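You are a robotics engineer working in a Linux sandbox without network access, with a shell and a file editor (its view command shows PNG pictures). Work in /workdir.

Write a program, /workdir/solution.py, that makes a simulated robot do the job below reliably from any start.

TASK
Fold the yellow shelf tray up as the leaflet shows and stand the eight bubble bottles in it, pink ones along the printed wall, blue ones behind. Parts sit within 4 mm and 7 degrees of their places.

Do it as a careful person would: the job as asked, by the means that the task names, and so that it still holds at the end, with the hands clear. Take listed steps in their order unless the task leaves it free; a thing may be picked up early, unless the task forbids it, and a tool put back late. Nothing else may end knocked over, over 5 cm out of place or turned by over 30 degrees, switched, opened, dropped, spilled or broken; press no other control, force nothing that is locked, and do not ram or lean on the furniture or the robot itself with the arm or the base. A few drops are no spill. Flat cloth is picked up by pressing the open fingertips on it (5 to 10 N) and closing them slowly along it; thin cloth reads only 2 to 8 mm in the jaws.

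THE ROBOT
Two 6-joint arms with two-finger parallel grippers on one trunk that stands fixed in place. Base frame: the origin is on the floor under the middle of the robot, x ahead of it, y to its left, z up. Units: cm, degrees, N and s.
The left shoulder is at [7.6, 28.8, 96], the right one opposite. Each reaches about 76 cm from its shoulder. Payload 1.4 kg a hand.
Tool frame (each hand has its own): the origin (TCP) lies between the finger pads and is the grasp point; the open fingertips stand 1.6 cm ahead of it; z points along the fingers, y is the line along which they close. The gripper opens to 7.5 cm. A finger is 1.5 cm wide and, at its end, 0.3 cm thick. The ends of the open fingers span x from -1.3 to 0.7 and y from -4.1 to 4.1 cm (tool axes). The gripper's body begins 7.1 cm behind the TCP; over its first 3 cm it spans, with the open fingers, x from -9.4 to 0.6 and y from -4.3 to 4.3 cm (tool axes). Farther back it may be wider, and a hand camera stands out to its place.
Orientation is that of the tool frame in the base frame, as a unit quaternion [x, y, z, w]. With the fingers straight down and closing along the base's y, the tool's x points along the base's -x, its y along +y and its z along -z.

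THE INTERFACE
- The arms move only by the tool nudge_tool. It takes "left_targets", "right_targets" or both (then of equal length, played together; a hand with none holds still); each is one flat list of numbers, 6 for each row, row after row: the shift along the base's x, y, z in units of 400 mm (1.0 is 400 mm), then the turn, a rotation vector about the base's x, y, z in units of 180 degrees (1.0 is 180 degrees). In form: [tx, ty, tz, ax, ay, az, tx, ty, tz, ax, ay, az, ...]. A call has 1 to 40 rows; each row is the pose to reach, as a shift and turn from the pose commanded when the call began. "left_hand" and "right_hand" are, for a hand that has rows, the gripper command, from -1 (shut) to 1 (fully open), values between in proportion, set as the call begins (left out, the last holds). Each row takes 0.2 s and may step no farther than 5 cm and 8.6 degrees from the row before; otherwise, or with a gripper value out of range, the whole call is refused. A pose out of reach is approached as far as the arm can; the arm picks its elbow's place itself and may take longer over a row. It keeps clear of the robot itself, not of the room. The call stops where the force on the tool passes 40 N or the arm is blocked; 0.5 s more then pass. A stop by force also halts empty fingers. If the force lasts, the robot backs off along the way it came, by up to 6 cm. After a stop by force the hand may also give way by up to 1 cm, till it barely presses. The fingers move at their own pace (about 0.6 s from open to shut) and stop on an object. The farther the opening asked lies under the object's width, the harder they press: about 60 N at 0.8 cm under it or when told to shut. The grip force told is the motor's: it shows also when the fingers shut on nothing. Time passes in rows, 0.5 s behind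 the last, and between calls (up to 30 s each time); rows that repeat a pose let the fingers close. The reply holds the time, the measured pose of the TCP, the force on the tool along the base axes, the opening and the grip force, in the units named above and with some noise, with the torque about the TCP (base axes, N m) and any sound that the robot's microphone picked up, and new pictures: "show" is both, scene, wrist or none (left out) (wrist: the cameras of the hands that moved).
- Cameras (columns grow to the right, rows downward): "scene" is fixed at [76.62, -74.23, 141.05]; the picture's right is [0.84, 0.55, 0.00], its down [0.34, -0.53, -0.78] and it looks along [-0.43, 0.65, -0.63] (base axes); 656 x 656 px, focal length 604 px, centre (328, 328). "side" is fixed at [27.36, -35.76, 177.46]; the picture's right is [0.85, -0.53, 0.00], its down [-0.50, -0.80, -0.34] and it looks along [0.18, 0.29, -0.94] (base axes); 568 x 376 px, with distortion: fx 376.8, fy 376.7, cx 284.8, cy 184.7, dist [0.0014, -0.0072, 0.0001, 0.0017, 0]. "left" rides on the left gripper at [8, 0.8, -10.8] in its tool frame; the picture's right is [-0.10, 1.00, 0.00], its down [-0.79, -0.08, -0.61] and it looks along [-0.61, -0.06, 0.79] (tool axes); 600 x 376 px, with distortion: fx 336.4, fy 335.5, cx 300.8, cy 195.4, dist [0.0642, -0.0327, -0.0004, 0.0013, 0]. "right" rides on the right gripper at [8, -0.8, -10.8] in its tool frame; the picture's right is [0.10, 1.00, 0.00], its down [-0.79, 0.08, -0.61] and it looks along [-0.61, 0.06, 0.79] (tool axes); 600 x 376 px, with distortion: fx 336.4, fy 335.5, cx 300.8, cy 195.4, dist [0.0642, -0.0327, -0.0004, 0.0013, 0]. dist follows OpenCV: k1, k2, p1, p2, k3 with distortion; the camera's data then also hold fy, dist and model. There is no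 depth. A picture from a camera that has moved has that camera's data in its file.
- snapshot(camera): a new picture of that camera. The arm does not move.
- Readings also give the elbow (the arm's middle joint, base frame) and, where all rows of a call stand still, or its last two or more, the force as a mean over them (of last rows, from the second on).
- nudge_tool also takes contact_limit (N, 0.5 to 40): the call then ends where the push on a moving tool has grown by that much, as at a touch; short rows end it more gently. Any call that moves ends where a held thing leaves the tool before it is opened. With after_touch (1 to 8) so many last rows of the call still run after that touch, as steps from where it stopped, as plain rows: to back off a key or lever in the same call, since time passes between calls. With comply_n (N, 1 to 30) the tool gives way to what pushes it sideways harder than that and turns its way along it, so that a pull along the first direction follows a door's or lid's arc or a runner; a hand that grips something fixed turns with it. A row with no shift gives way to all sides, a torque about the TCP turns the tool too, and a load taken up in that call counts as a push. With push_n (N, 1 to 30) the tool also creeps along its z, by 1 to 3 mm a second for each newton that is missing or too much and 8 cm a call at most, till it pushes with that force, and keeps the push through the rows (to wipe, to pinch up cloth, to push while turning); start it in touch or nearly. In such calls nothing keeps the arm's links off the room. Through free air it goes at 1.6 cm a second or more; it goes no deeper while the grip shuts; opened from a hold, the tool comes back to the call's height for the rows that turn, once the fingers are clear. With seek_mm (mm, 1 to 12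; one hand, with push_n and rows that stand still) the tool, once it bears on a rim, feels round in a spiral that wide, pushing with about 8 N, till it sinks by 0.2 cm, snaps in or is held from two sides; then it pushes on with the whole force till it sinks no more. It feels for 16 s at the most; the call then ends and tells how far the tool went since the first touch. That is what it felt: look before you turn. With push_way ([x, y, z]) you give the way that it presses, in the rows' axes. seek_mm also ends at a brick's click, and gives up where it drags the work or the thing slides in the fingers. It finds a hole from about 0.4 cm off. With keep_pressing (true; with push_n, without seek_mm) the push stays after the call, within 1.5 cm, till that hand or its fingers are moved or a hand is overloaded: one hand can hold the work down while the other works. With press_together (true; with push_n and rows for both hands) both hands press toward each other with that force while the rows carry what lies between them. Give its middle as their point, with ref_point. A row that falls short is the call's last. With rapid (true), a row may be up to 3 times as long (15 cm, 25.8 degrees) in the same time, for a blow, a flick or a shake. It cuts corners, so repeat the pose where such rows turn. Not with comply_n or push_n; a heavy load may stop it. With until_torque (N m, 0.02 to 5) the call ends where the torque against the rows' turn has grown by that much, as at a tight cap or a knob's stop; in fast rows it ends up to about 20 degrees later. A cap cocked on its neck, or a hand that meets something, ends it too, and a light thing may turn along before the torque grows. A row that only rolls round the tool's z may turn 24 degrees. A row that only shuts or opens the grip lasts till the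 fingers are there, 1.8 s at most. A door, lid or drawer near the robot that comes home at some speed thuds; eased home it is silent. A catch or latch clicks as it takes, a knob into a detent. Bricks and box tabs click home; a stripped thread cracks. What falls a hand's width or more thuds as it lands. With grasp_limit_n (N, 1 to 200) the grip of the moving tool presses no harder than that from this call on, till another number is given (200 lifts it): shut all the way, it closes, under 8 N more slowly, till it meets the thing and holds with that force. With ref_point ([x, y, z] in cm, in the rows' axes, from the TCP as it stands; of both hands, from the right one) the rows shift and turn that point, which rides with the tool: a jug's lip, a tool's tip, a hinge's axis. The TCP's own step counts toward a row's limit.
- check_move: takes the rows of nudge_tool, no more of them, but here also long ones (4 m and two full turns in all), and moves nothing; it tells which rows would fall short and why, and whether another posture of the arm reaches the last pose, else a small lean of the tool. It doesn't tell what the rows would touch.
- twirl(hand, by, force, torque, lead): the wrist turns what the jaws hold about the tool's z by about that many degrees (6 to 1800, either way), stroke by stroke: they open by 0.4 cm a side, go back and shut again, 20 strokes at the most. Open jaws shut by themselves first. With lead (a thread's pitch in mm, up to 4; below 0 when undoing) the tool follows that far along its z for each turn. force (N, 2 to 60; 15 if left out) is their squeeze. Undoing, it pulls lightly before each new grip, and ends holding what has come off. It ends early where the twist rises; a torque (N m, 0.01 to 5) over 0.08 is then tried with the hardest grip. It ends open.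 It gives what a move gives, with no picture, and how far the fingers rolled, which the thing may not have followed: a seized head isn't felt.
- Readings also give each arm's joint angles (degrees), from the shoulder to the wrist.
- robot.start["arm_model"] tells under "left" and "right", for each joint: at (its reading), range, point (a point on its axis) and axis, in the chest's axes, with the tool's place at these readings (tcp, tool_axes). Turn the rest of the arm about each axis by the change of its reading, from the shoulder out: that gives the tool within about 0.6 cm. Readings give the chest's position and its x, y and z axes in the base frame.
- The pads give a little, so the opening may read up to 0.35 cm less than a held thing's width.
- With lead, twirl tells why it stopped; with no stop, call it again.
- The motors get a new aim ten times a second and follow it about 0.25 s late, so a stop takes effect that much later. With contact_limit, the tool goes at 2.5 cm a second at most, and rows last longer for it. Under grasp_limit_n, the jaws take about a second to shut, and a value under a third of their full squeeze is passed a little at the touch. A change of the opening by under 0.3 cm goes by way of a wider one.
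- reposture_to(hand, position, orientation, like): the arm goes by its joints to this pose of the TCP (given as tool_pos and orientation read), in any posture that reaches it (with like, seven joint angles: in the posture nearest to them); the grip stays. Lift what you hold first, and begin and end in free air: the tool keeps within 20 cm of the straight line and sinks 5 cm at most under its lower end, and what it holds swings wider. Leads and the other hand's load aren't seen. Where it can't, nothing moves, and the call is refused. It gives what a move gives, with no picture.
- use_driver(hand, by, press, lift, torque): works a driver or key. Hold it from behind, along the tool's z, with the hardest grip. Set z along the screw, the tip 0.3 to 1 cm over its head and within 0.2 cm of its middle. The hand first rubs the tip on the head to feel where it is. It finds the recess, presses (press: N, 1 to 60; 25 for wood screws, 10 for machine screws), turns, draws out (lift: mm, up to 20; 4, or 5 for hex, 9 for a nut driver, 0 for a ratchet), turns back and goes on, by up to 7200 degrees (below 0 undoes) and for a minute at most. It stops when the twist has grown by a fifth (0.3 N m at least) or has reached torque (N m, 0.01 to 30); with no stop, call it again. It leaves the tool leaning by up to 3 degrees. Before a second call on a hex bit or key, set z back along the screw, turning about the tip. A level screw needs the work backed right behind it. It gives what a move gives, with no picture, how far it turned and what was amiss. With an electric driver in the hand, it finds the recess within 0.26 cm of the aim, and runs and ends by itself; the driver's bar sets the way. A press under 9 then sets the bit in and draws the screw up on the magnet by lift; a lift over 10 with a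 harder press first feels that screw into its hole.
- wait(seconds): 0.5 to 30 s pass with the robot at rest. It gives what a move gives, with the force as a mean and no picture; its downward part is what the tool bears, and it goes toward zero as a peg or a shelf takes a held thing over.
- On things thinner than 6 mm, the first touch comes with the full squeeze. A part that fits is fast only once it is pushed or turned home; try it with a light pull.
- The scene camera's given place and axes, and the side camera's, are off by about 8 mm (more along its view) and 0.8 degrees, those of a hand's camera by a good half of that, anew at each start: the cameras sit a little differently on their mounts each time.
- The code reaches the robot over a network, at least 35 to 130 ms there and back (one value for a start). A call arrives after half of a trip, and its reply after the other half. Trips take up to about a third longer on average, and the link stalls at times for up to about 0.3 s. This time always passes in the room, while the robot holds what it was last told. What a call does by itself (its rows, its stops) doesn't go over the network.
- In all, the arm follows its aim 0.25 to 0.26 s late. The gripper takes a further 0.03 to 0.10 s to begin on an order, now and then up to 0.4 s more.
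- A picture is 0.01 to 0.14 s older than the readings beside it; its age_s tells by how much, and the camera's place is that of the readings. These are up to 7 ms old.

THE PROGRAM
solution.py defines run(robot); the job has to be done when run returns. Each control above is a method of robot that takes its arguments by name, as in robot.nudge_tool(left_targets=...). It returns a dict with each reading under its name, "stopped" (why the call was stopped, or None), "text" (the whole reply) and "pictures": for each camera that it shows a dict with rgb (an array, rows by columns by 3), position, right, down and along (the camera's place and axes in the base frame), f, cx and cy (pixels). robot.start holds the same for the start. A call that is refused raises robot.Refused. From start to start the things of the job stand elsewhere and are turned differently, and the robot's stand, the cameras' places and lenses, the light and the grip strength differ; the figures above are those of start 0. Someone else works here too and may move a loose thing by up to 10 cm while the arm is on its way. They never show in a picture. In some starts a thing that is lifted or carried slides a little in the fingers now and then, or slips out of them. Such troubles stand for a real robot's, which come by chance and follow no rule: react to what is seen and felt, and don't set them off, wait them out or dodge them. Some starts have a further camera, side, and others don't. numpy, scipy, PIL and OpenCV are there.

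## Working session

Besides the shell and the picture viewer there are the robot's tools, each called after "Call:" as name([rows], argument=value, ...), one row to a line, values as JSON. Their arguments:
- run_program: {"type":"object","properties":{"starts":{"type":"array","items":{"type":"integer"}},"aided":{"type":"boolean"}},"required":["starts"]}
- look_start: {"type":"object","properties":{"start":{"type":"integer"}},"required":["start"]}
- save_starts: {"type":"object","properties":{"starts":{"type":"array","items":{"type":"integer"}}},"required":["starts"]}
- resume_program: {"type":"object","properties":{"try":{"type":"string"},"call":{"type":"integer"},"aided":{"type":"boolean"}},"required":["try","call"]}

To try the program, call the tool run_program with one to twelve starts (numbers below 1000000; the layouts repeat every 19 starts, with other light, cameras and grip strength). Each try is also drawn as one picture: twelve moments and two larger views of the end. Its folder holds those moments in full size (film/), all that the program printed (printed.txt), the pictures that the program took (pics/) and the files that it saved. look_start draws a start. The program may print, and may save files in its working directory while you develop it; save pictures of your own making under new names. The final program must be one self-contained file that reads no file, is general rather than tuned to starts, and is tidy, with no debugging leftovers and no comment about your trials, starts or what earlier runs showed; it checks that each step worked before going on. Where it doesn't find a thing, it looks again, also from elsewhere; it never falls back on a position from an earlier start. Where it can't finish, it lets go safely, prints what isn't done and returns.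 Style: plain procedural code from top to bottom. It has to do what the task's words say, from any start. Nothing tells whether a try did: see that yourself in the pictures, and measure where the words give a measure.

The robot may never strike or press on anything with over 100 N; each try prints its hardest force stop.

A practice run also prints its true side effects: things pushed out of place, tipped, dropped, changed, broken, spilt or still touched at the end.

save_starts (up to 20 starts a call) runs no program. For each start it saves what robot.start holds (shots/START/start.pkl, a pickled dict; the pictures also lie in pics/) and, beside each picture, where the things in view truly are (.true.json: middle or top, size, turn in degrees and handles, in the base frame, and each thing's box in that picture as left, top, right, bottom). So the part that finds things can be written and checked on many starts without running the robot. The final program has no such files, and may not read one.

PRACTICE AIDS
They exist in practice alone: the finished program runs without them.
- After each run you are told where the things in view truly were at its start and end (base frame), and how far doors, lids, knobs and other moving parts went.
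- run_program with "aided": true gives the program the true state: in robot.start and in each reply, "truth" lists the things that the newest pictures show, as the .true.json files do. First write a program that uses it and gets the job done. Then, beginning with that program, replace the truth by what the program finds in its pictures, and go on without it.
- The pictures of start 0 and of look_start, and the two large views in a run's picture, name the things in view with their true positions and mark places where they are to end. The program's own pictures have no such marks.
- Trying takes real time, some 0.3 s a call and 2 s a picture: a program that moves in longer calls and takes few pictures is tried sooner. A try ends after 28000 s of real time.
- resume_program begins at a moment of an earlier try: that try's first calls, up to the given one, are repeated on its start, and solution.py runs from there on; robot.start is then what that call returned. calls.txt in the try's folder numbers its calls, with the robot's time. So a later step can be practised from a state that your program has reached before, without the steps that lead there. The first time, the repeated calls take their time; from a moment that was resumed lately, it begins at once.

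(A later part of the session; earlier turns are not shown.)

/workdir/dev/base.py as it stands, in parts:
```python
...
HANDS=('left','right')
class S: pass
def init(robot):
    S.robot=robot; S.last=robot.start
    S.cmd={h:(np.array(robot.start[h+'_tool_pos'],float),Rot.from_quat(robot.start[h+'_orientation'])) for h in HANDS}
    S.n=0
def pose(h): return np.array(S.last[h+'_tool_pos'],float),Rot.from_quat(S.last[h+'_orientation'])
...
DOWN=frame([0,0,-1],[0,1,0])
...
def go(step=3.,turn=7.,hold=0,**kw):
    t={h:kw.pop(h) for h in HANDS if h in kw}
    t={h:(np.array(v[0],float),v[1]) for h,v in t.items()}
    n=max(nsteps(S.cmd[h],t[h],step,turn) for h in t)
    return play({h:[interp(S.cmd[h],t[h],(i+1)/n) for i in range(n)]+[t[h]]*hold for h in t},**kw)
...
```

View /workdir/pics/a.png

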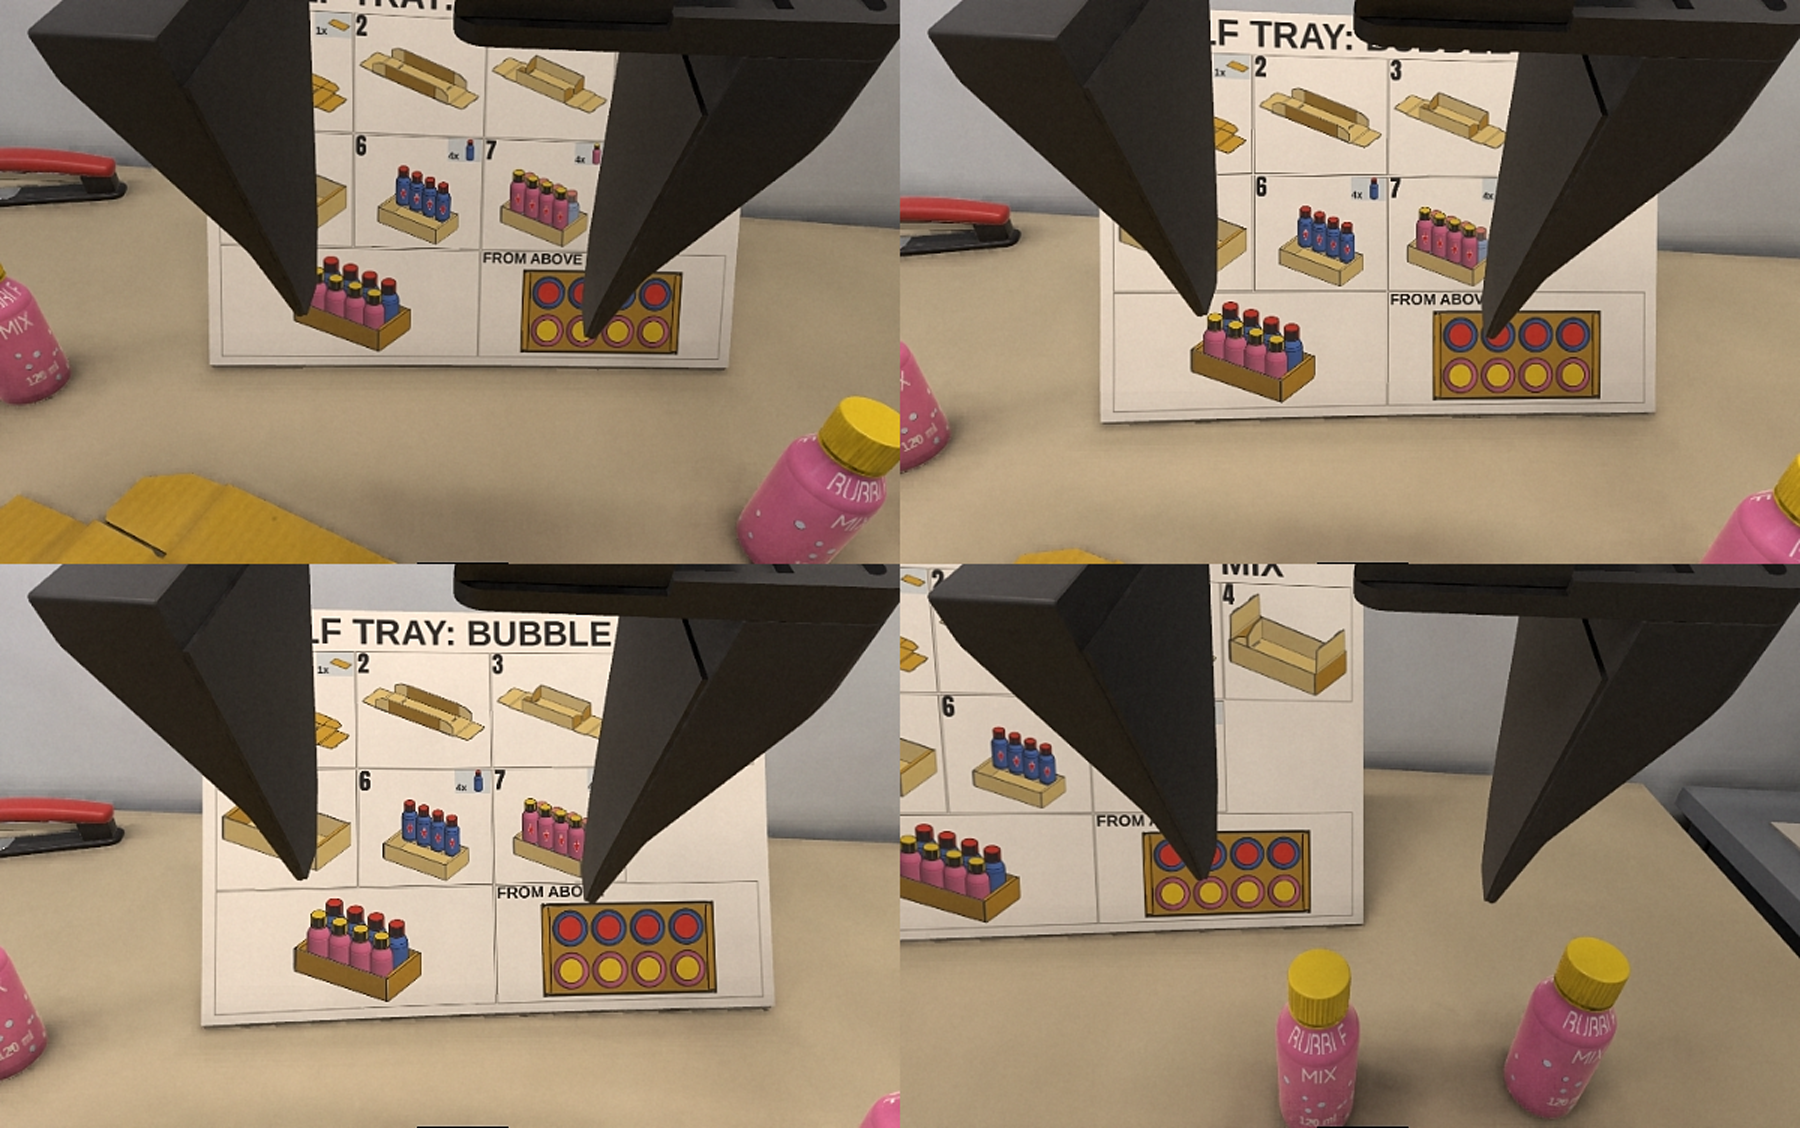

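View /workdir/pics/b.png

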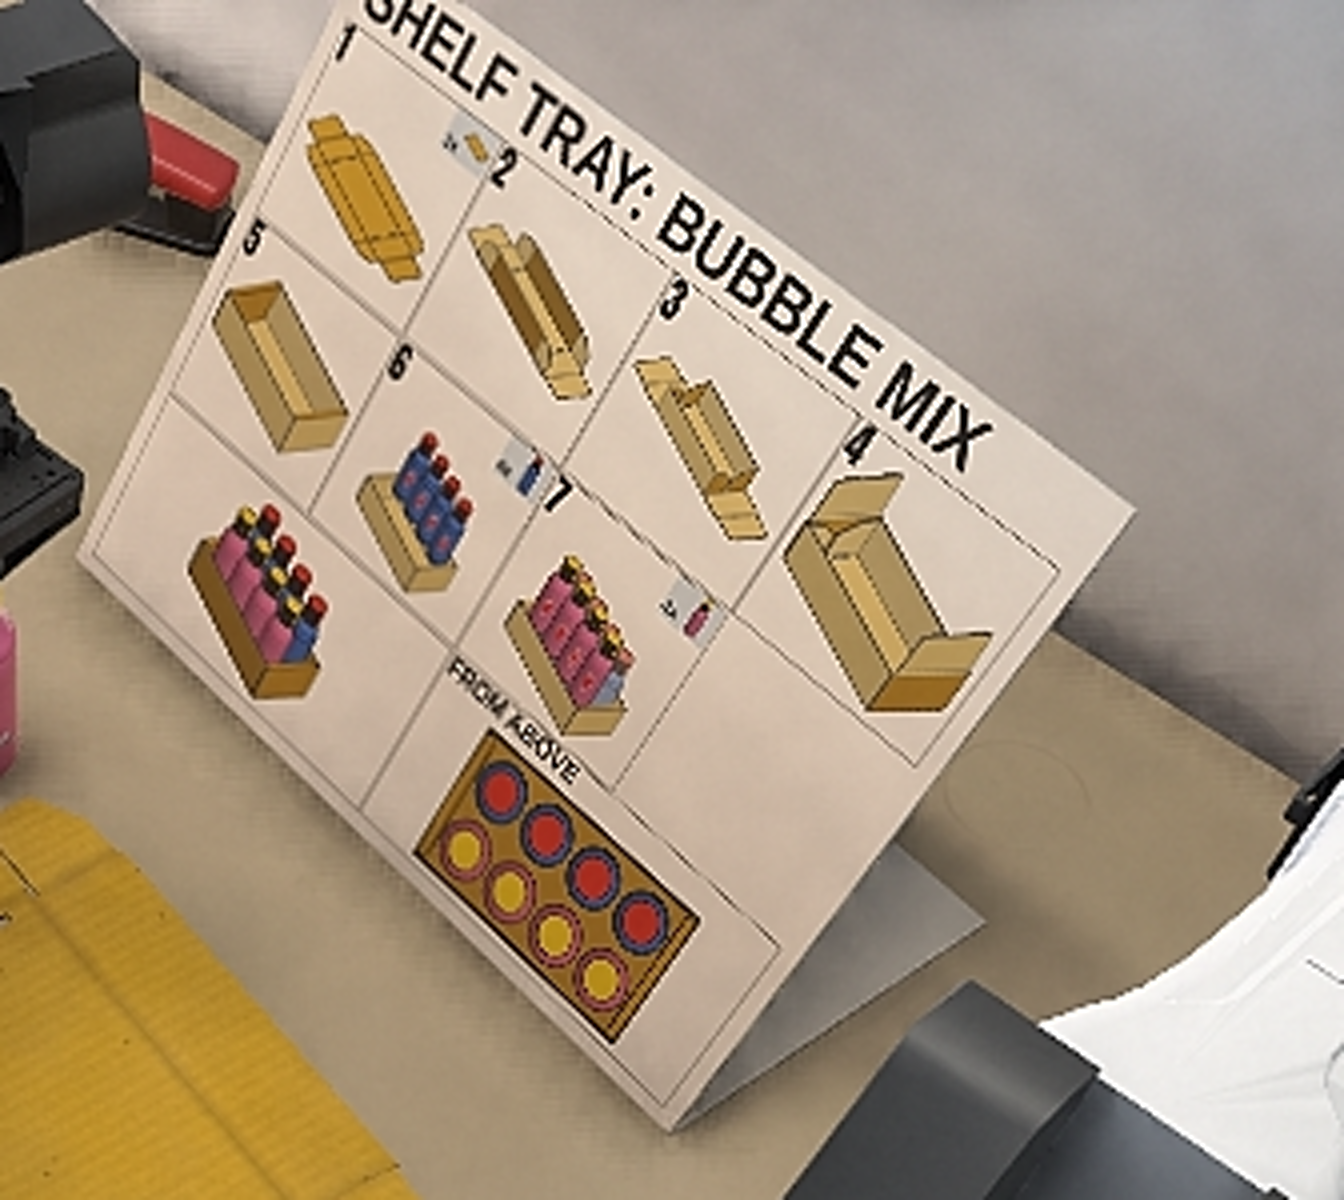

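```bash
cd /workdir; cat > dev/geo.py <<'EOF'
import json,glob,numpy as np,collections
acc=collections.defaultdict(list)
for s in range(19):
    T={}
    for f in glob.glob(f'/workdir/shots/{s}/pics/*.true.json'):
        for t in json.load(open(f))['things']:
            if 'yellow' in t['name']: T[t['name'].replace('yellow shelf tray','').strip()]=t
    c=np.array(T['']['centre'][:2])
    k='left inner wall' if 'left inner wall' in T else 'right inner wall'
    if k not in T: continue
    d=(np.array(T[k]['handles'][0][:2])-c)*(1 if 'left' in k else -1); d/=np.linalg.norm(d)
    M=np.array([[d[1],-d[0]],d])
    for n,t in T.items():
        if n:
            acc[n].append(np.r_[M@(np.array(t['centre'][:2])-c),M@(np.array(t['pivot'][:2])-c)])
for n,v in acc.items(): print(n,len(v),np.round(np.mean(v,0),2))
EOF
python3 dev/geo.py
cat > dev/rect.py <<'EOF'
import json,sys,numpy as np,cv2
def load(p):
    c=json.load(open(p+'.json')); c['rgb']=cv2.imread(p+'.png')[:,:,::-1]; return c
EOF
python3 -c "
import cv2,numpy as np
im=cv2.imread('runs/002_start0/pics/008_right.png')
cv2.imwrite('pics/a.png',cv2.resize(im,None,fx=3,fy=3,interpolation=cv2.INTER_CUBIC))
im=cv2.imread('runs/002_start0/pics/004_right.png')[::-1,::-1]
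cv2.imwrite('pics/b.png',cv2.resize(im[210:300,345:495],None,fx=8,fy=8,interpolation=cv2.INTER_CUBIC))
"
```

```text
front wall 14 [-7.91  0.01 -5.43  0.01]
left front ear 15 [-7.76 12.56 -7.98 10.19]
left outer wall 12 [1.000e-02 1.300e+01 0.000e+00 1.052e+01]
left wall top 11 [ 0.   15.79 -0.   15.43]
left inner wall 12 [-1.000e-02  1.853e+01  1.000e-02  1.611e+01]
right front ear 11 [ -7.75 -12.56  -7.96 -10.18]
back wall 9 [7.91 0.01 5.45 0.01]
right inner wall 11 [  0.03 -18.52   0.05 -16.11]
right wall top 8 [  0.02 -15.8    0.02 -15.43]
right outer wall 7 [ -0.   -13.01   0.02 -10.54]
right back ear 6 [  7.8  -12.56   8.   -10.2 ]
left back ear 6 [ 7.75 12.57  7.96 10.2 ]
```

View /workdir/pics/a.png

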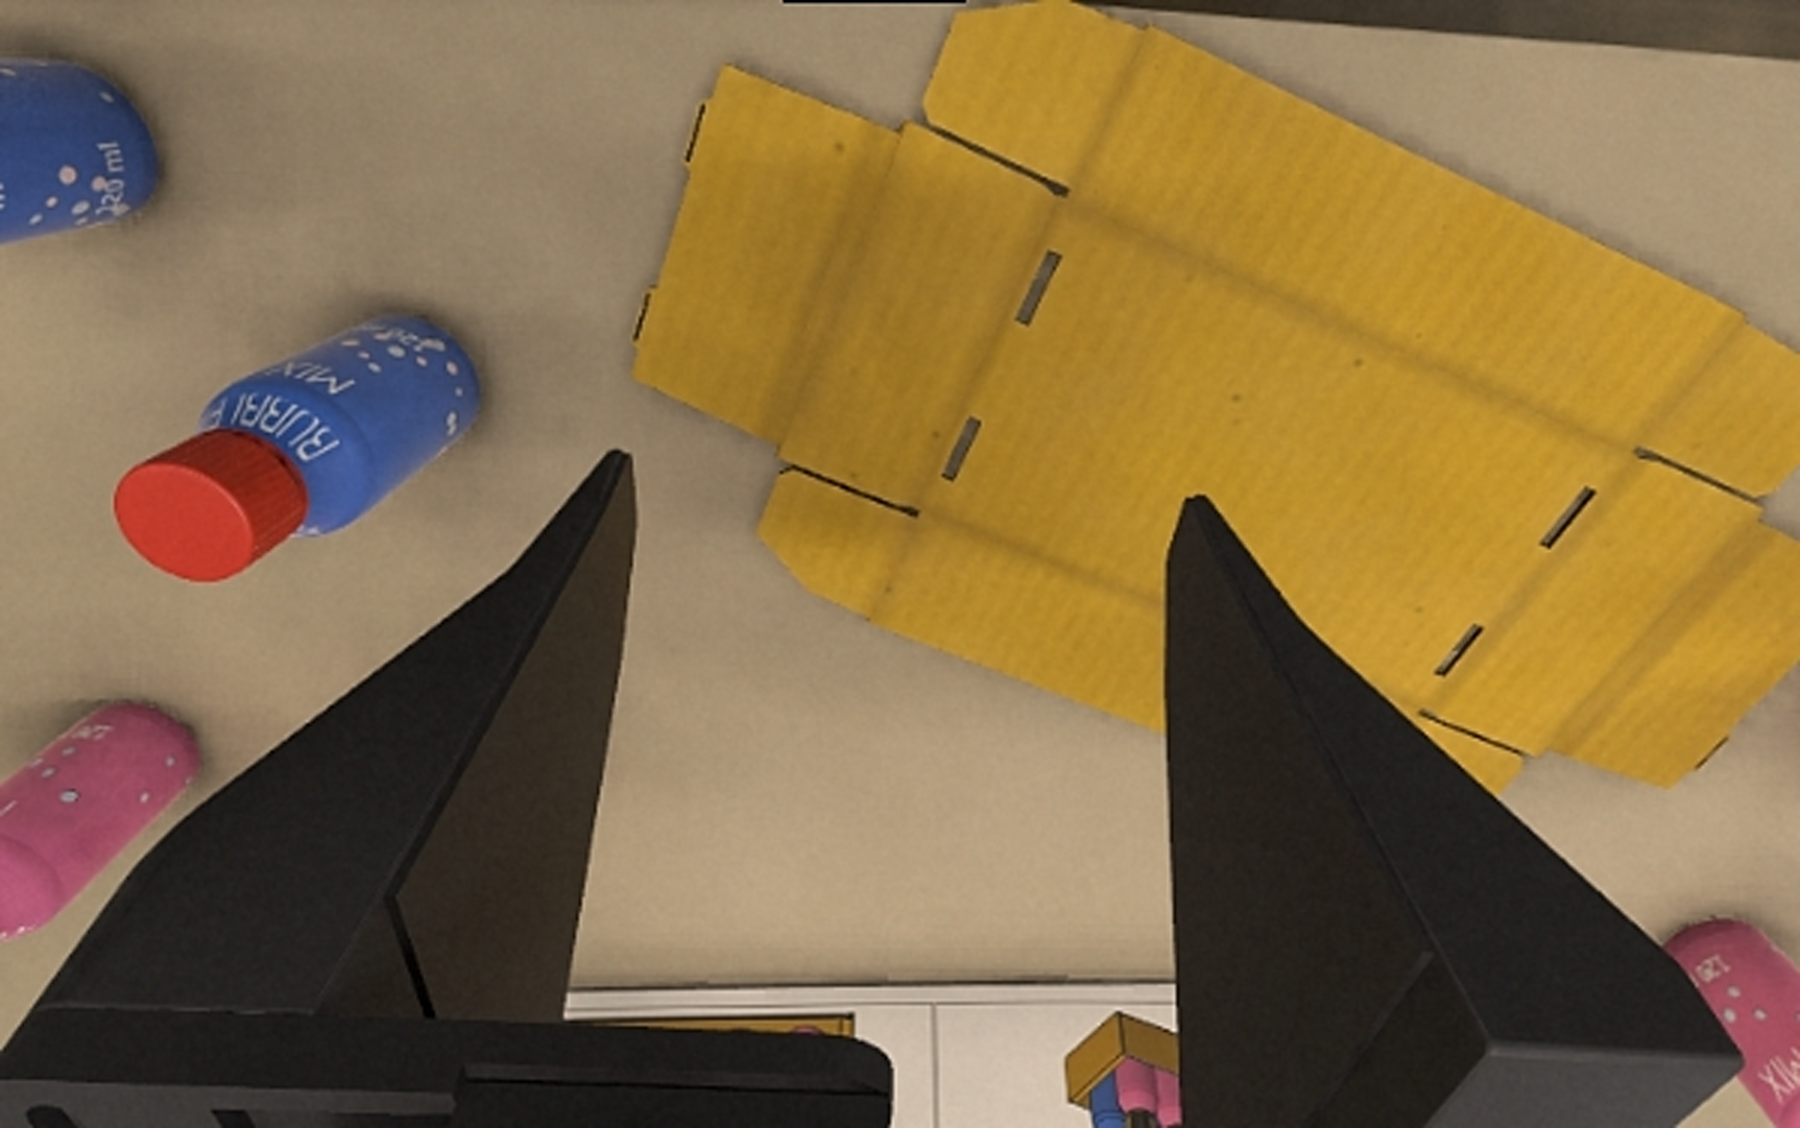

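View /workdir/pics/b.png

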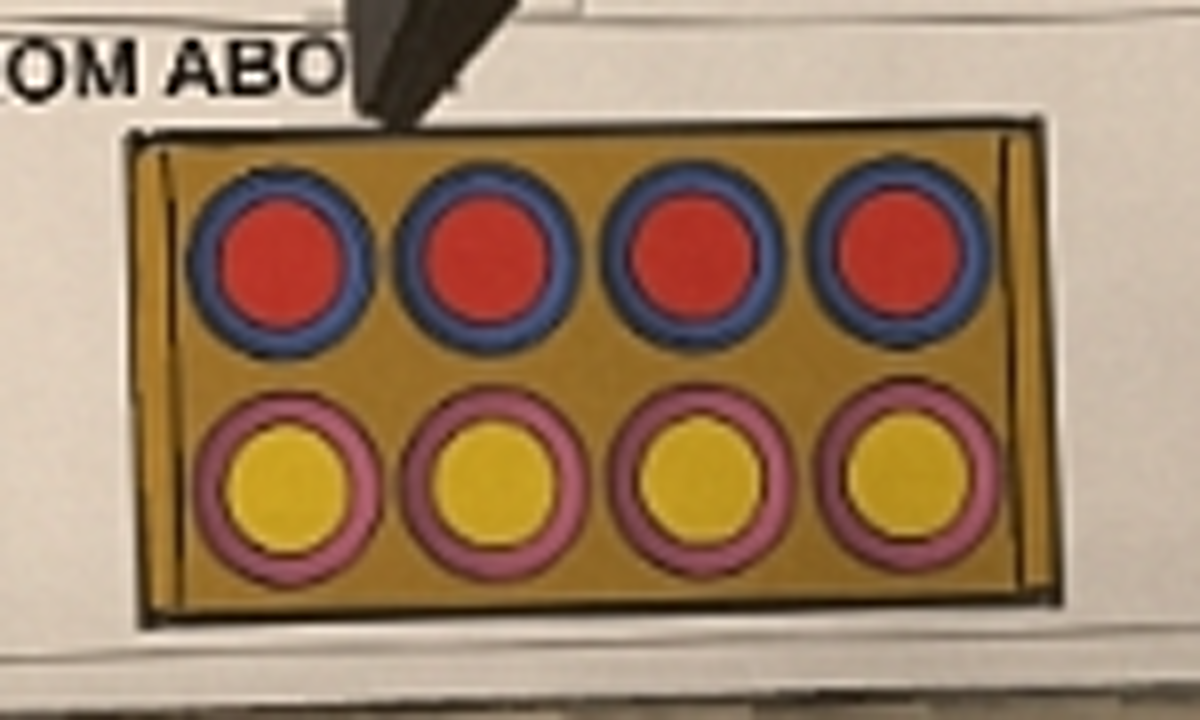

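```bash
cd /workdir; cat > dev/r1.py <<'EOF'
import json,sys,numpy as np,cv2
from scipy.spatial.transform import Rotation as Rot
def load(p):
    c=json.load(open(p+'.json')); c['rgb']=cv2.imread(p+'.png')[:,:,::-1]; return c
c=load('runs/002_start0/pics/008_right')
K=np.array([[c['f'],0,c['cx']],[0,c['fy'],c['cy']],[0,0,1]]); D=np.array(c['dist'])
px=np.array([[1068,198],[920,516],[1635,452],[1420,712],[905,122],[778,457],[1762,506],[1533,757]])/3-1/3
ob=np.array([[-5.45,-10.4],[5.45,-10.4],[-5.45,10.4],[5.45,10.4],[-5.45,-15.43],[5.45,-15.43],[-5.45,15.43],[5.45,15.43]])
ob=np.c_[ob,np.full(8,.15)]
ok,rv,tv=cv2.solvePnP(ob,px,K,D)
print(cv2.projectPoints(ob,rv,tv,K,D)[0][:,0]-px)
R=cv2.Rodrigues(rv)[0]; C=-R.T@tv[:,0]
Rt=Rot.from_euler('z',-18,degrees=True).as_matrix()
print(Rt@C+[44,-1.8,74],c['position']); Rc=np.array([c['right'],c['down'],c['along']]).T
print(np.degrees(Rot.from_matrix(Rt@R.T@Rc.T).as_rotvec()))
s=70
X,Y=np.meshgrid(np.arange(-22*s,0)/s,np.arange(-11*s,11*s)/s)
P=np.stack([Y,X,X*0+.15],-1).reshape(-1,3)
uv=cv2.projectPoints(P,rv,tv,K,D)[0].reshape(X.shape+(2,)).astype('f4')
im=cv2.remap(np.ascontiguousarray(c['rgb'][:,:,::-1]),uv[...,0],uv[...,1],cv2.INTER_CUBIC)
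o=im.copy()
for i in range(23):
    cv2.line(o,(i*s,0),(i*s,22*s),(255,0,0),1);cv2.line(o,(0,i*s),(22*s,i*s),(255,0,0),1)
    cv2.putText(o,str(i-22),(i*s,15),0,.6,(0,0,255),2);cv2.putText(o,str(i-11),(0,i*s),0,.6,(0,0,255),2)
cv2.imwrite('pics/a.png',cv2.addWeighted(o,.5,im,.5,0))
EOF
python3 dev/r1.py
```

```text
[[-0.70464116 -0.36632004]
 [-1.28206177 -0.92347313]
 [ 0.36398824  1.39168123]
 [ 1.96111392 -0.89300734]
 [ 0.7212878  -0.03261539]
 [-0.4832888   0.66145383]
 [-1.59994946  1.55755207]
 [ 1.32523541 -1.72682804]]
[ 32.13575585 -15.4276797  105.64444927] [31.23, -14.5, 106.95]
[-0.81812961  1.23861758 -0.20401414]
```

View /workdir/pics/a.png

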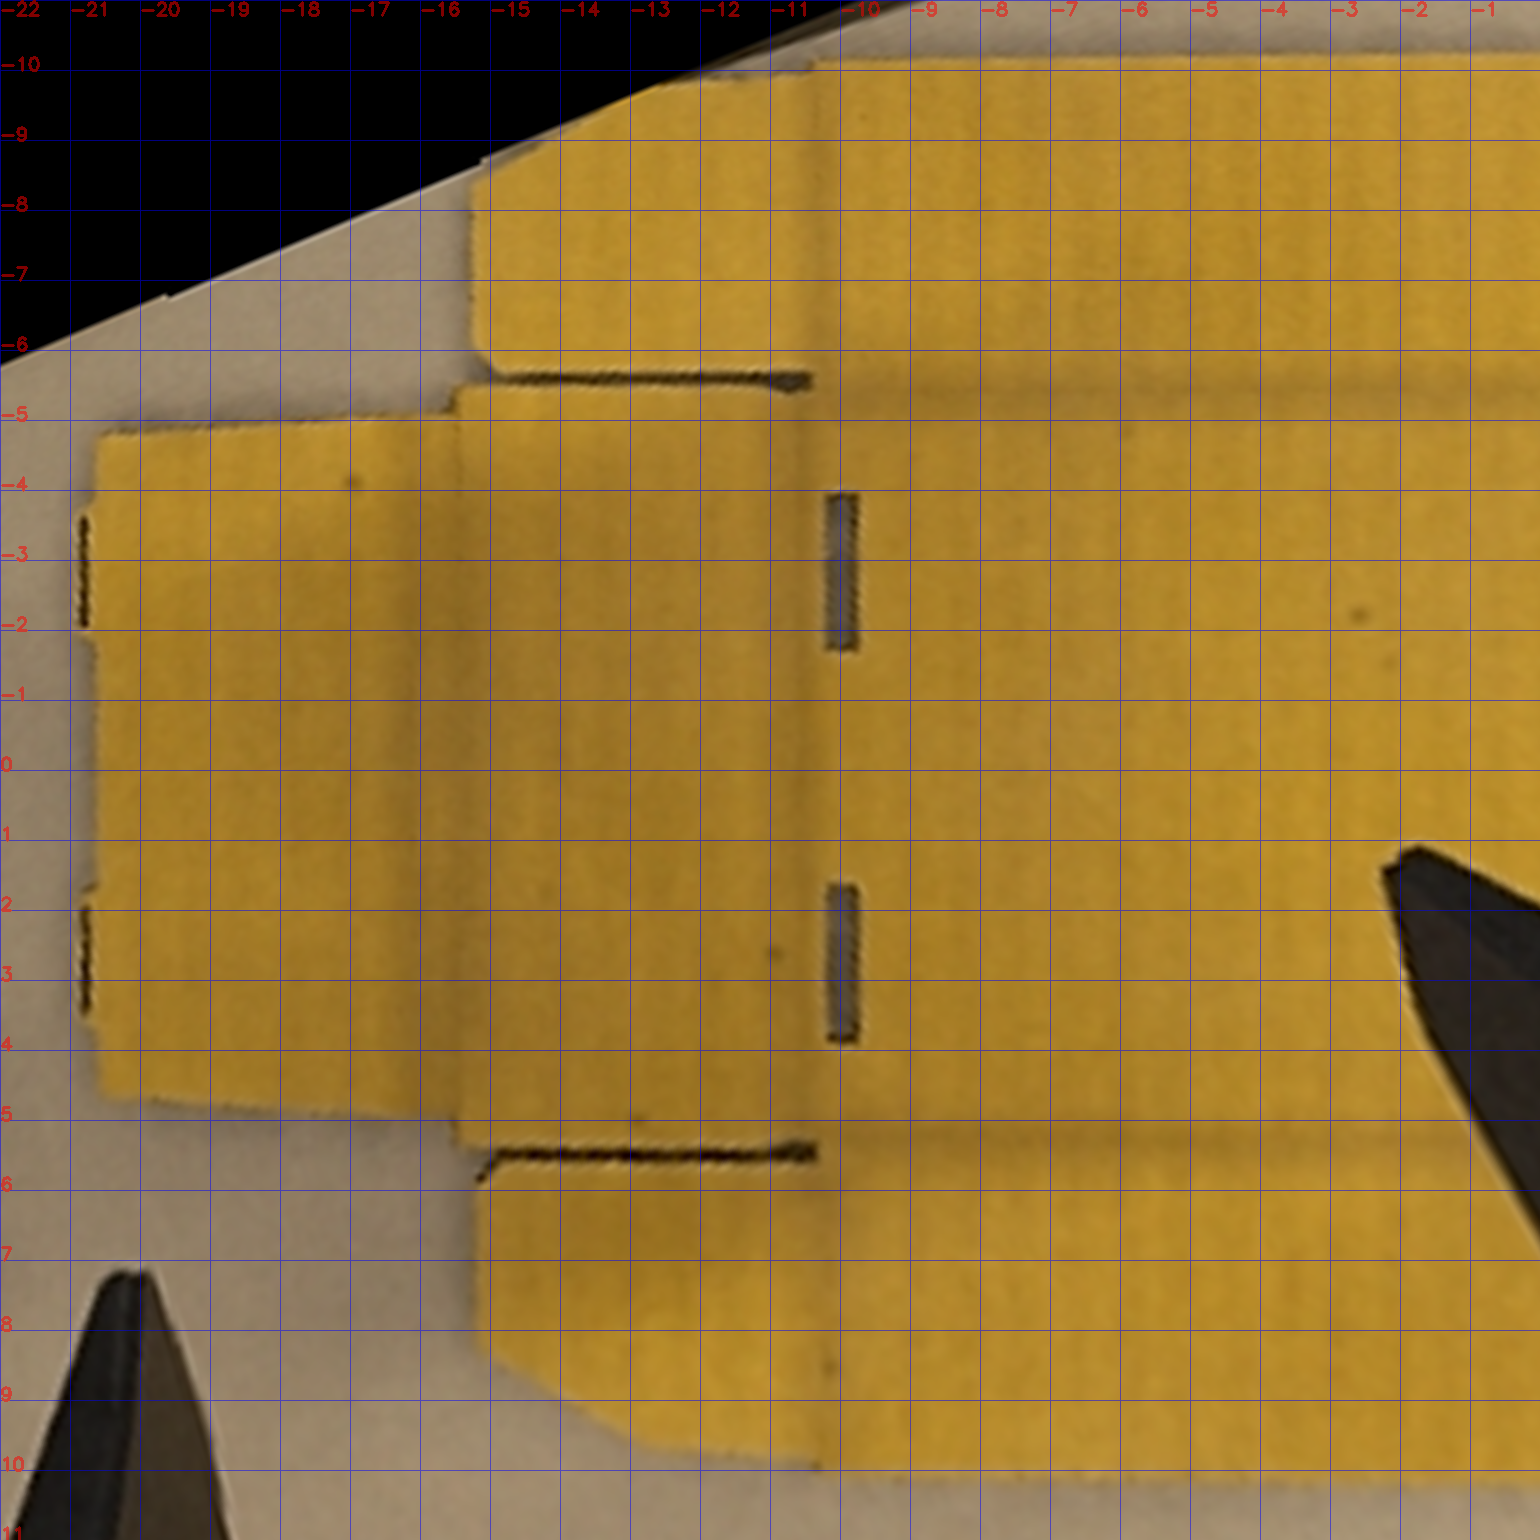

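```bash
cd /workdir; python3 -c "
import cv2,numpy as np
a=cv2.imread('runs/002_start0/pics/009_right.png'); b=cv2.imread('runs/002_start0/pics/008_right.png')
g=lambda im:(255*(im/255.)**.5).astype('u1')
cv2.imwrite('pics/a.png',cv2.resize(g(np.vstack([a[130:],b[130:]])),None,fx=3,fy=3,interpolation=cv2.INTER_CUBIC))
import pickle
ims=[]
for s,(x,y) in [(7,(150,80)),(13,(100,0)),(2,(170,0)),(14,(230,130))]:
    d=pickle.load(open(f'shots/{s}/start.pkl','rb'))
    im=d['pictures']['scene']['rgb'][:,:,::-1]
    ims.append(cv2.resize(g(im[y:y+240,x:x+300]),None,fx=2.5,fy=2.5,interpolation=cv2.INTER_CUBIC))
cv2.imwrite('pics/b.png',np.vstack([np.hstack(ims[:2]),np.hstack(ims[2:])]))
"
```

```text
(no output)
```

View /workdir/pics/a.png

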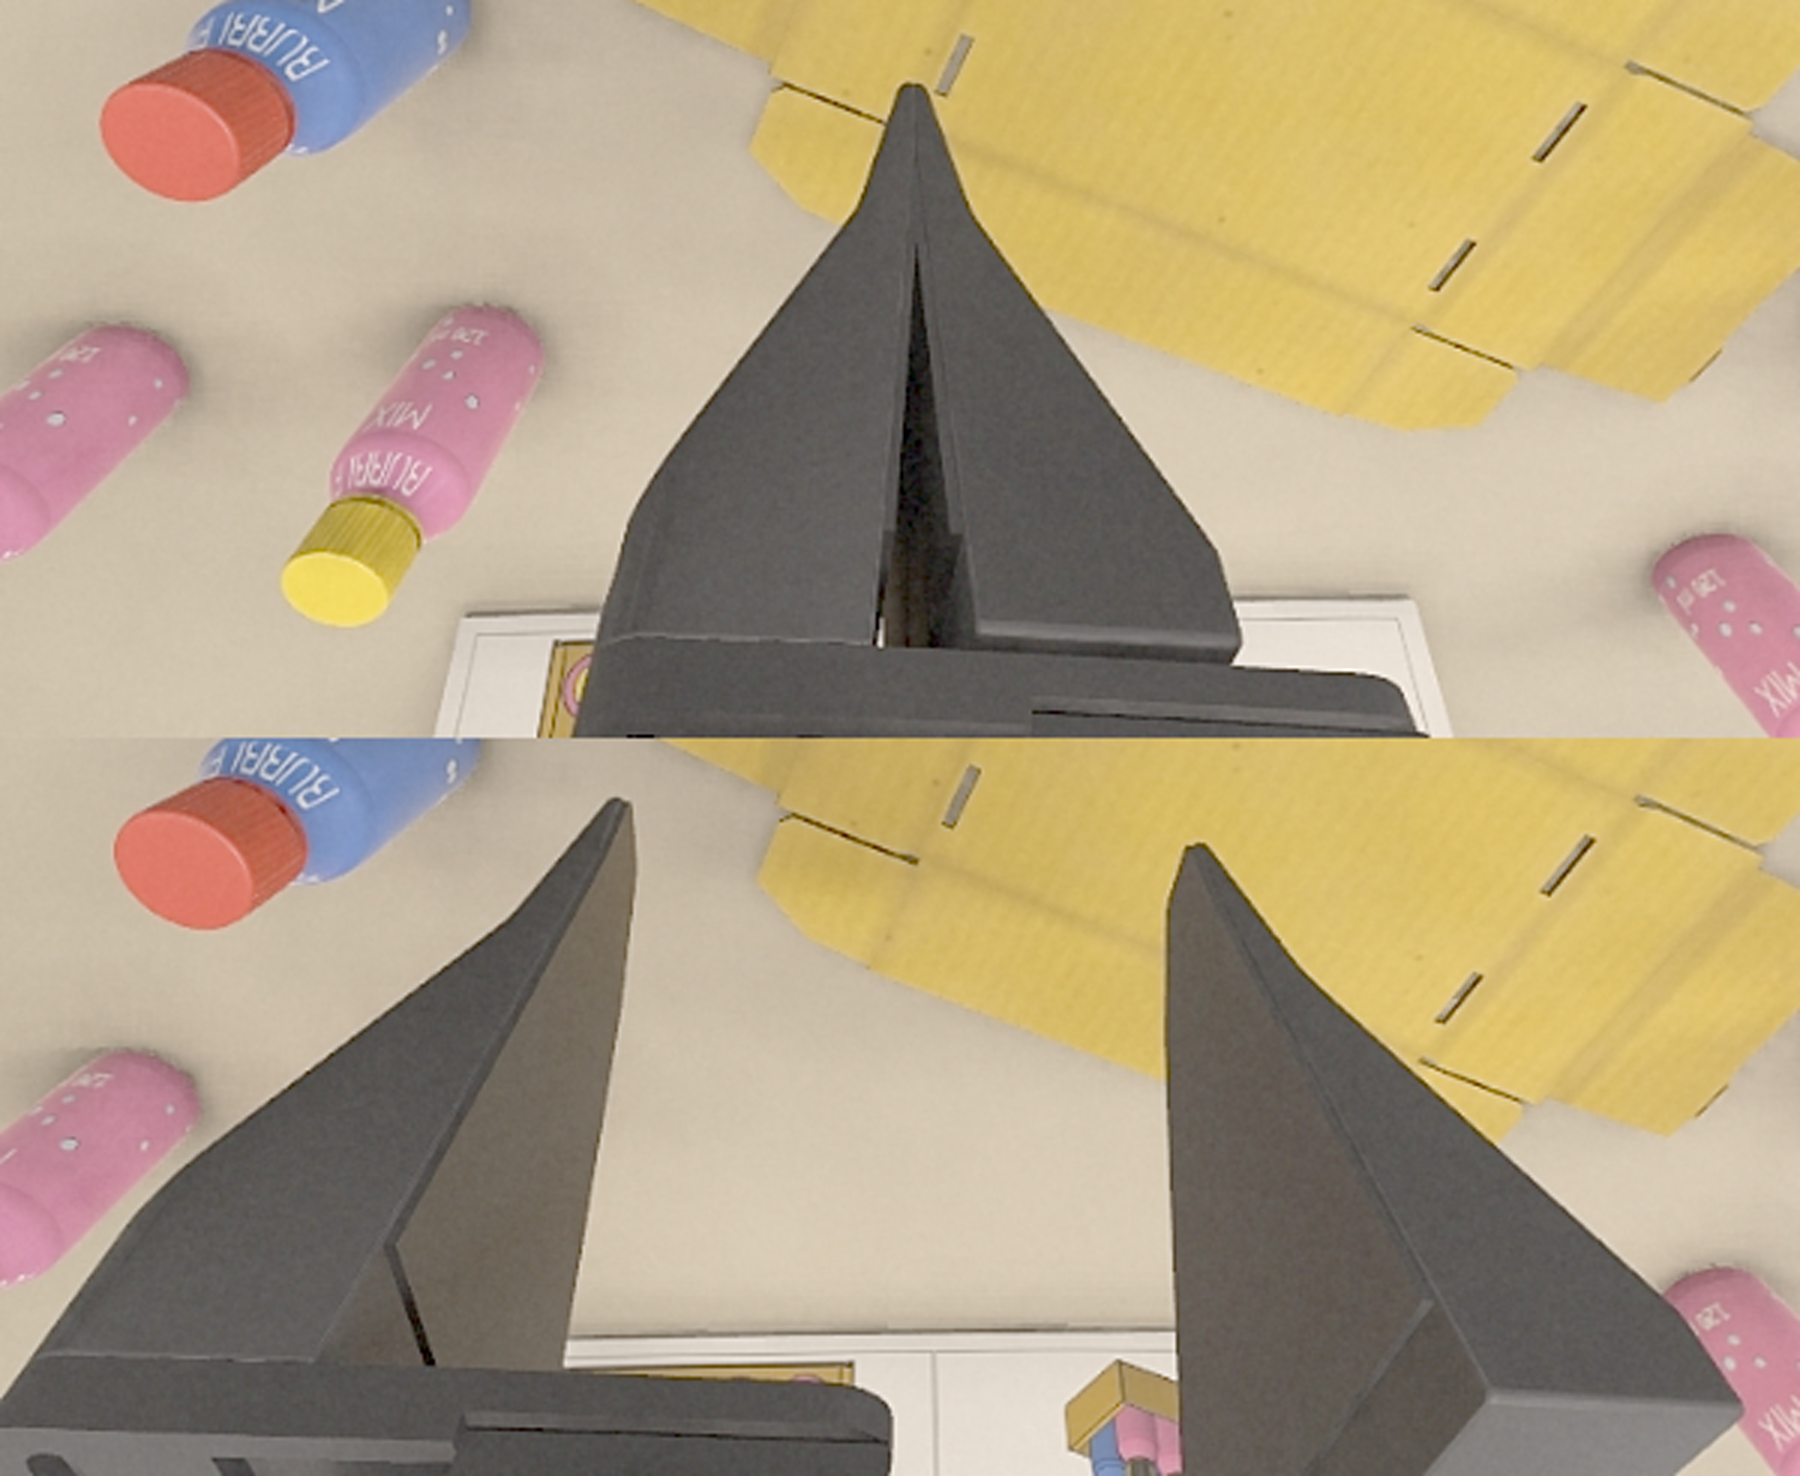

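View /workdir/pics/b.png

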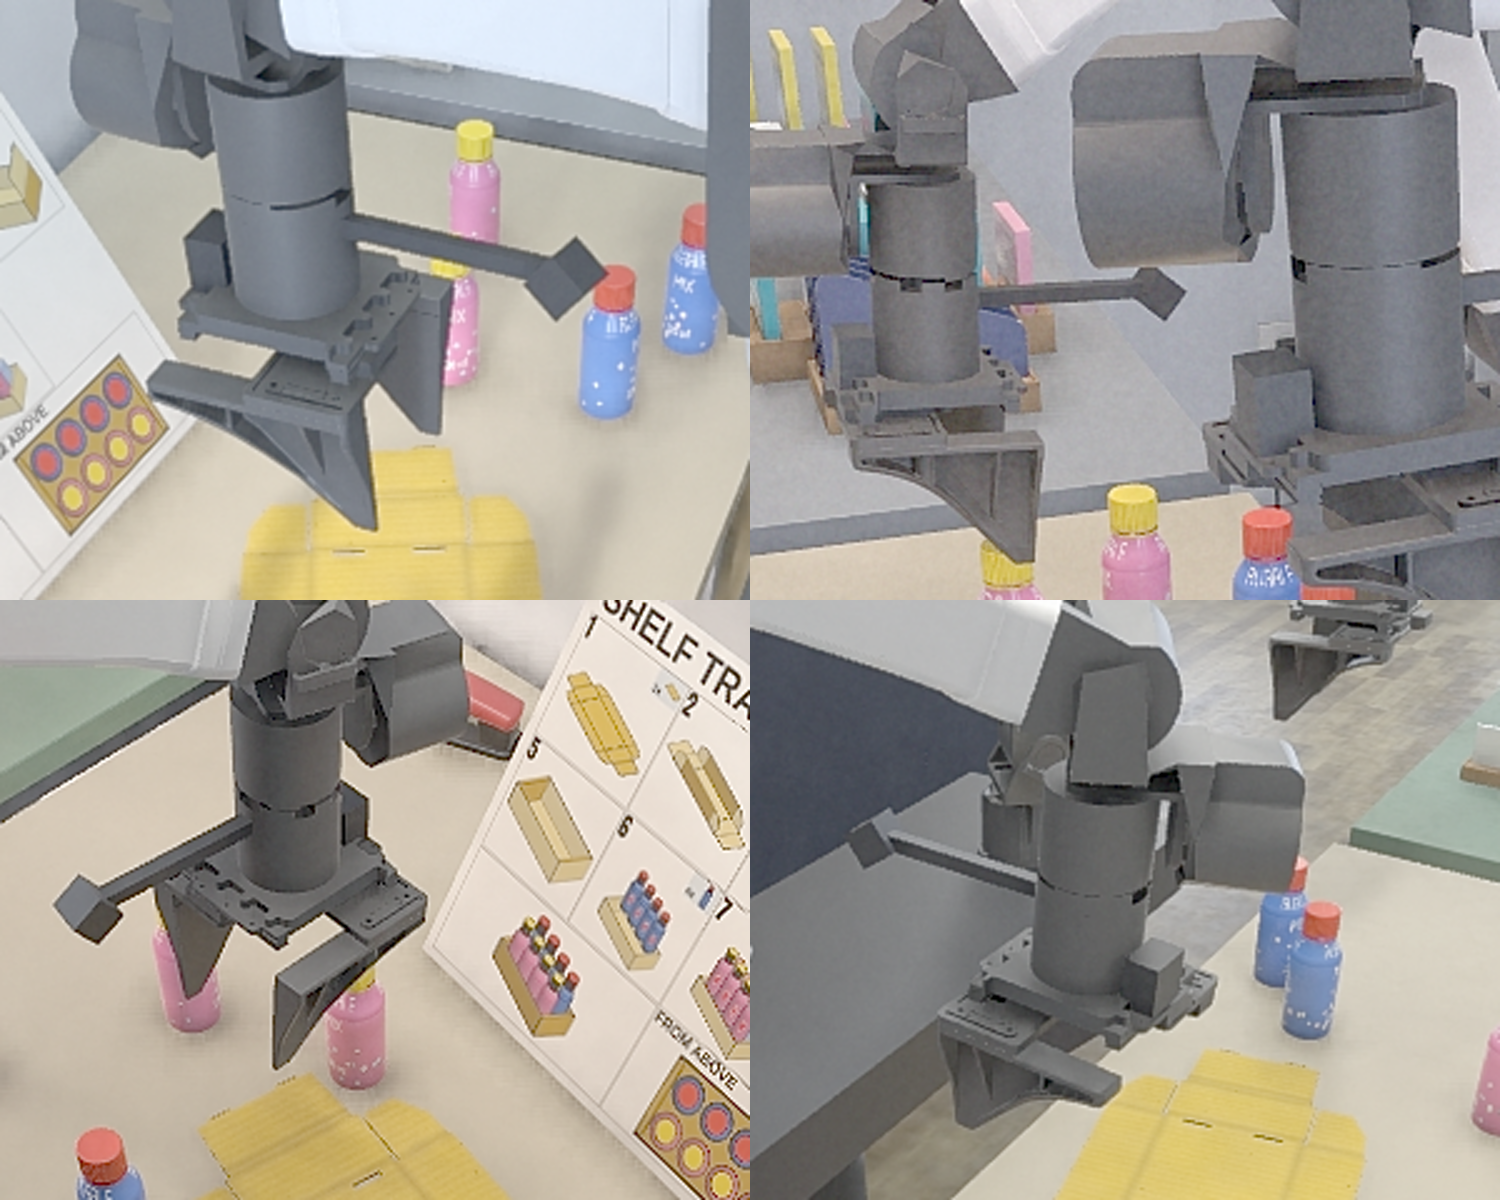

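```bash
cd /workdir; cat > dev/kin.py <<'EOF'

JI=[0,1,3,4,5,6]
def rodrigues(a,t):
    K=np.array([[0,-a[2],a[1]],[a[2],0,-a[0]],[-a[1],a[0],0]])
    return np.eye(3)+np.sin(t)*K+(1-np.cos(t))*K@K
def load_arms(start):
    S.arm={}
    c=np.array([0,0,96.])
    for h in HANDS:
        m=start['arm_model'][h]
        ax=np.array(m['axis'])[JI]; ax/=np.linalg.norm(ax,axis=1)[:,None]
        S.arm[h]=dict(at=np.array(m['at'])[JI],rng=np.array(m['range'])[JI],pt=np.array(m['point'])[JI]+c,ax=ax,tcp=np.array(m['tcp'])+c,R=Rot.from_matrix(np.array(m['tool_axes']).T).as_matrix())
def fk(h,q):
    m=S.arm[h]; R=np.eye(3); t=np.zeros(3); P=[];A=[]
    for i in range(6):
        p=R@m['pt'][i]+t; a=R@m['ax'][i]; P.append(p); A.append(a)
        Q=rodrigues(a,np.radians(q[i]-m['at'][i])); R=Q@R; t=Q@(t-p)+p
    tcp=R@m['tcp']+t; P=np.array(P); A=np.array(A)
    return tcp,R@m['R'],np.vstack([np.cross(A,tcp-P).T,A.T]),P
def ik(h,p,R,q=None):
    m=S.arm[h]; R=R.as_matrix() if hasattr(R,'as_matrix') else R
    if q is None:
        az=np.degrees(np.arctan2(p[1]-m['pt'][0][1],p[0]-m['pt'][0][0]))
        q=np.array([az*m['ax'][0][2],30,70,50,90,0.])
    q=np.array(q,float); W=np.array([1,1,1,20,20,20.])
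    for it in range(40):
        t,Q,J,_=fk(h,q)
        e=np.r_[p-t,Rot.from_matrix(R@Q.T).as_rotvec()]*W
        if np.linalg.norm(e)<.01: break
        J=J*W[:,None]
        d=np.degrees(np.linalg.solve(J.T@J+1.0*np.eye(6),J.T@e))
        d*=min(1,25/np.abs(d).max())
        q=np.clip(q+d,m['rng'][:,0],m['rng'][:,1])
    return q,np.linalg.norm(e)
def margin(h,p,R,q=None):
    q,e=ik(h,p,R,q); r=S.arm[h]['rng']
    if e>.05: return -e,q
    return min((q-r[:,0]-[0,0,14,0,0,0]).min(),(r[:,1]-q).min()),q
def joints(h,r=None): return np.array((r or S.last)[h+'_joint angles'])[JI]
Rx=lambda a: Rot.from_euler('x',a,degrees=True)
Ry=lambda a: Rot.from_euler('y',a,degrees=True)
Rz=lambda a: Rot.from_euler('z',a,degrees=True)
EOF
cat dev/base.py dev/kin.py > dev/t.py; cat >> dev/t.py <<'EOF'
st=pickle.load(open('shots/0/start.pkl','rb')); load_arms(st)
for q,p in [([19.5, 6.7, 0.0, 88.4, 84.3, 89.7, 18.5],[30.13,-19.92,101.94]),([27.4, 48.3, 0.0, 35.4, 77.0, 98.4, 25.8],[50.31,-7.62,98.16]),([27.0, 59.2, 0.0, 14.8, 82.3, 99.1, 25.6],[53.24,-6.81,98.34])]:
    print(fk('right',np.array(q)[JI])[0]-p)
print(fk('right',np.array([0,0,90,90,90,0.])))
print(fk('left',np.array([0,0,90,90,90,0.]))[0])
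for z in (75,80,86,92,98):
  for tilt in (-30,-15,0,15,30,45,60):
    ok=[r for r in range(10,80) if margin('right',np.array([6+r,-30,z]),Ry(-tilt)*DOWN)[0]>1]
    print(z,tilt,(ok[0],ok[-1]) if ok else None,end='; ')
  print()
EOF
python3 dev/t.py
```

```text
[-0.02837348  0.03141247  0.00808927]
[ 0.00567253 -0.010855   -0.03942037]
[-0.00343662  0.03345953  0.0065247 ]
(array([ 28.09761254, -29.99685707, 104.3653121 ]), array([[-9.99999992e-01,  8.88833126e-05, -9.27396432e-05],
       [ 8.88843575e-05,  9.99999996e-01, -1.12624598e-05],
       [ 9.27386418e-05, -1.12707028e-05, -9.99999996e-01]]), array([[-3.14293181e-03,  8.36531208e+00, -1.80316321e+01,
        -2.40332272e+01, -1.25136101e-03,  4.24583430e-03],
       [ 2.20976125e+01, -6.29191719e-04,  1.35623794e-03,
         1.80764416e-03, -1.66338407e+01,  4.40092327e+00],
       [ 0.00000000e+00, -2.00969927e+01, -2.00917329e+01,
         4.40542304e+00, -2.17991830e-03, -1.07494749e-04],
       [ 0.00000000e+00,  7.52143747e-05,  7.52143747e-05,
         7.52143747e-05, -9.99999990e-01, -5.71934312e-05],
       [ 0.00000000e+00,  9.99999997e-01,  9.99999997e-01,
         9.99999997e-01,  7.52143742e-05, -2.43703215e-05],
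       [ 1.00000000e+00,  0.00000000e+00,  2.03413700e-18,
        -1.93996422e-19,  1.17930896e-04, -9.99999998e-01]]), array([[  6.        , -30.        ,  91.91      ],
       [  8.00061991, -29.99553035,  96.        ],
       [  8.00587946, -29.99823982, 122.39694424],
       [ 32.50303552, -29.99779329, 128.39853941],
       [ 36.45519815, -29.9996656 , 120.99816732],
       [ 32.49928523, -30.00078358, 117.46838663]]))
[ 28.0991389   30.00230627 104.36478038]
75 -30 (10, 35); 75 -15 (10, 42); 75 0 (10, 49); 75 15 (13, 55); 75 30 (19, 61); 75 45 (25, 67); 75 60 (33, 71); 
80 -30 (10, 34); 80 -15 (10, 41); 80 0 (10, 48); 80 15 (10, 54); 80 30 (16, 61); 80 45 (24, 67); 80 60 (30, 72); 
86 -30 (10, 30); 86 -15 (10, 39); 86 0 (10, 47); 86 15 (10, 53); 86 30 (10, 60); 86 45 (14, 66); 86 60 (28, 71); 
92 -30 (10, 23); 92 -15 (10, 33); 92 0 (10, 43); 92 15 (10, 51); 92 30 (10, 58); 92 45 (11, 64); 92 60 (18, 70); 
98 -30 None; 98 -15 (12, 21); 98 0 (10, 37); 98 15 (10, 48); 98 30 (10, 55); 98 45 (10, 62); 98 60 (14, 69); 
```

```bash
cd /workdir; cat > dev/e1.py <<'EOF'
def tray_truth(r):
    T={t['name'].replace('yellow shelf tray','').strip():t for t in r['truth'] if 'yellow' in t['name']}
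    return T
def run(robot):
    init(robot); load_arms(robot.start)
    T=tray_truth(robot.start)['']; c=np.array(T['centre']); c[2]=74
    log=[]
    park={'left':([28,36,100],DOWN),'right':([28,-36,100],DOWN)}
    go(**park,left_hand=1,right_hand=1)
    rng=np.random.default_rng(0)
    for h,sg in (('left',1),('right',-1)):
        for k in range(9):
            while True:
                p=c+[rng.uniform(-8,8),sg*rng.uniform(-3,12),rng.uniform(14,20) if k<3 else rng.uniform(5,12)]
                az=np.degrees(np.arctan2(p[1]-30*sg,p[0]-6))
                R=Rz(az)*Ry(-rng.uniform(-10,30))*Rx(rng.uniform(-20,20))*Rz(rng.uniform(-60,60))*DOWN
                cam=p+R.apply([8,0,-10.8]); d=R.apply([-.61,0,.79]); hit=cam+d*(74-cam[2])/d[2]
                if margin(h,p,R)[0]>5 and np.linalg.norm(hit-c)<(16 if k<3 else 12) and d[2]<-.5: break
            if k==0: go(**{h:([p[0]-4,p[1],96],Ry(-15)*DOWN)})
            r=go(**{h:(p,R),h+'_hand':[1,-1,0][k%3]},hold=2,show='wrist')
            log.append((h,S.cmd[h],{a:b for a,b in r.items()}))
            print(h,np.round(pose(h)[0]-p,2),np.round(np.degrees((pose(h)[1]*R.inv()).as_rotvec()),1),r[h+'_force'])
        go(**{h:([p[0]-4,p[1],96],Ry(-15)*DOWN)}); go(**{h:park[h]})
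    pickle.dump((robot.start,log),open('log.pkl','wb'))
EOF
cat dev/base.py dev/kin.py dev/e1.py > solution.py
```

```text
(no output)
```

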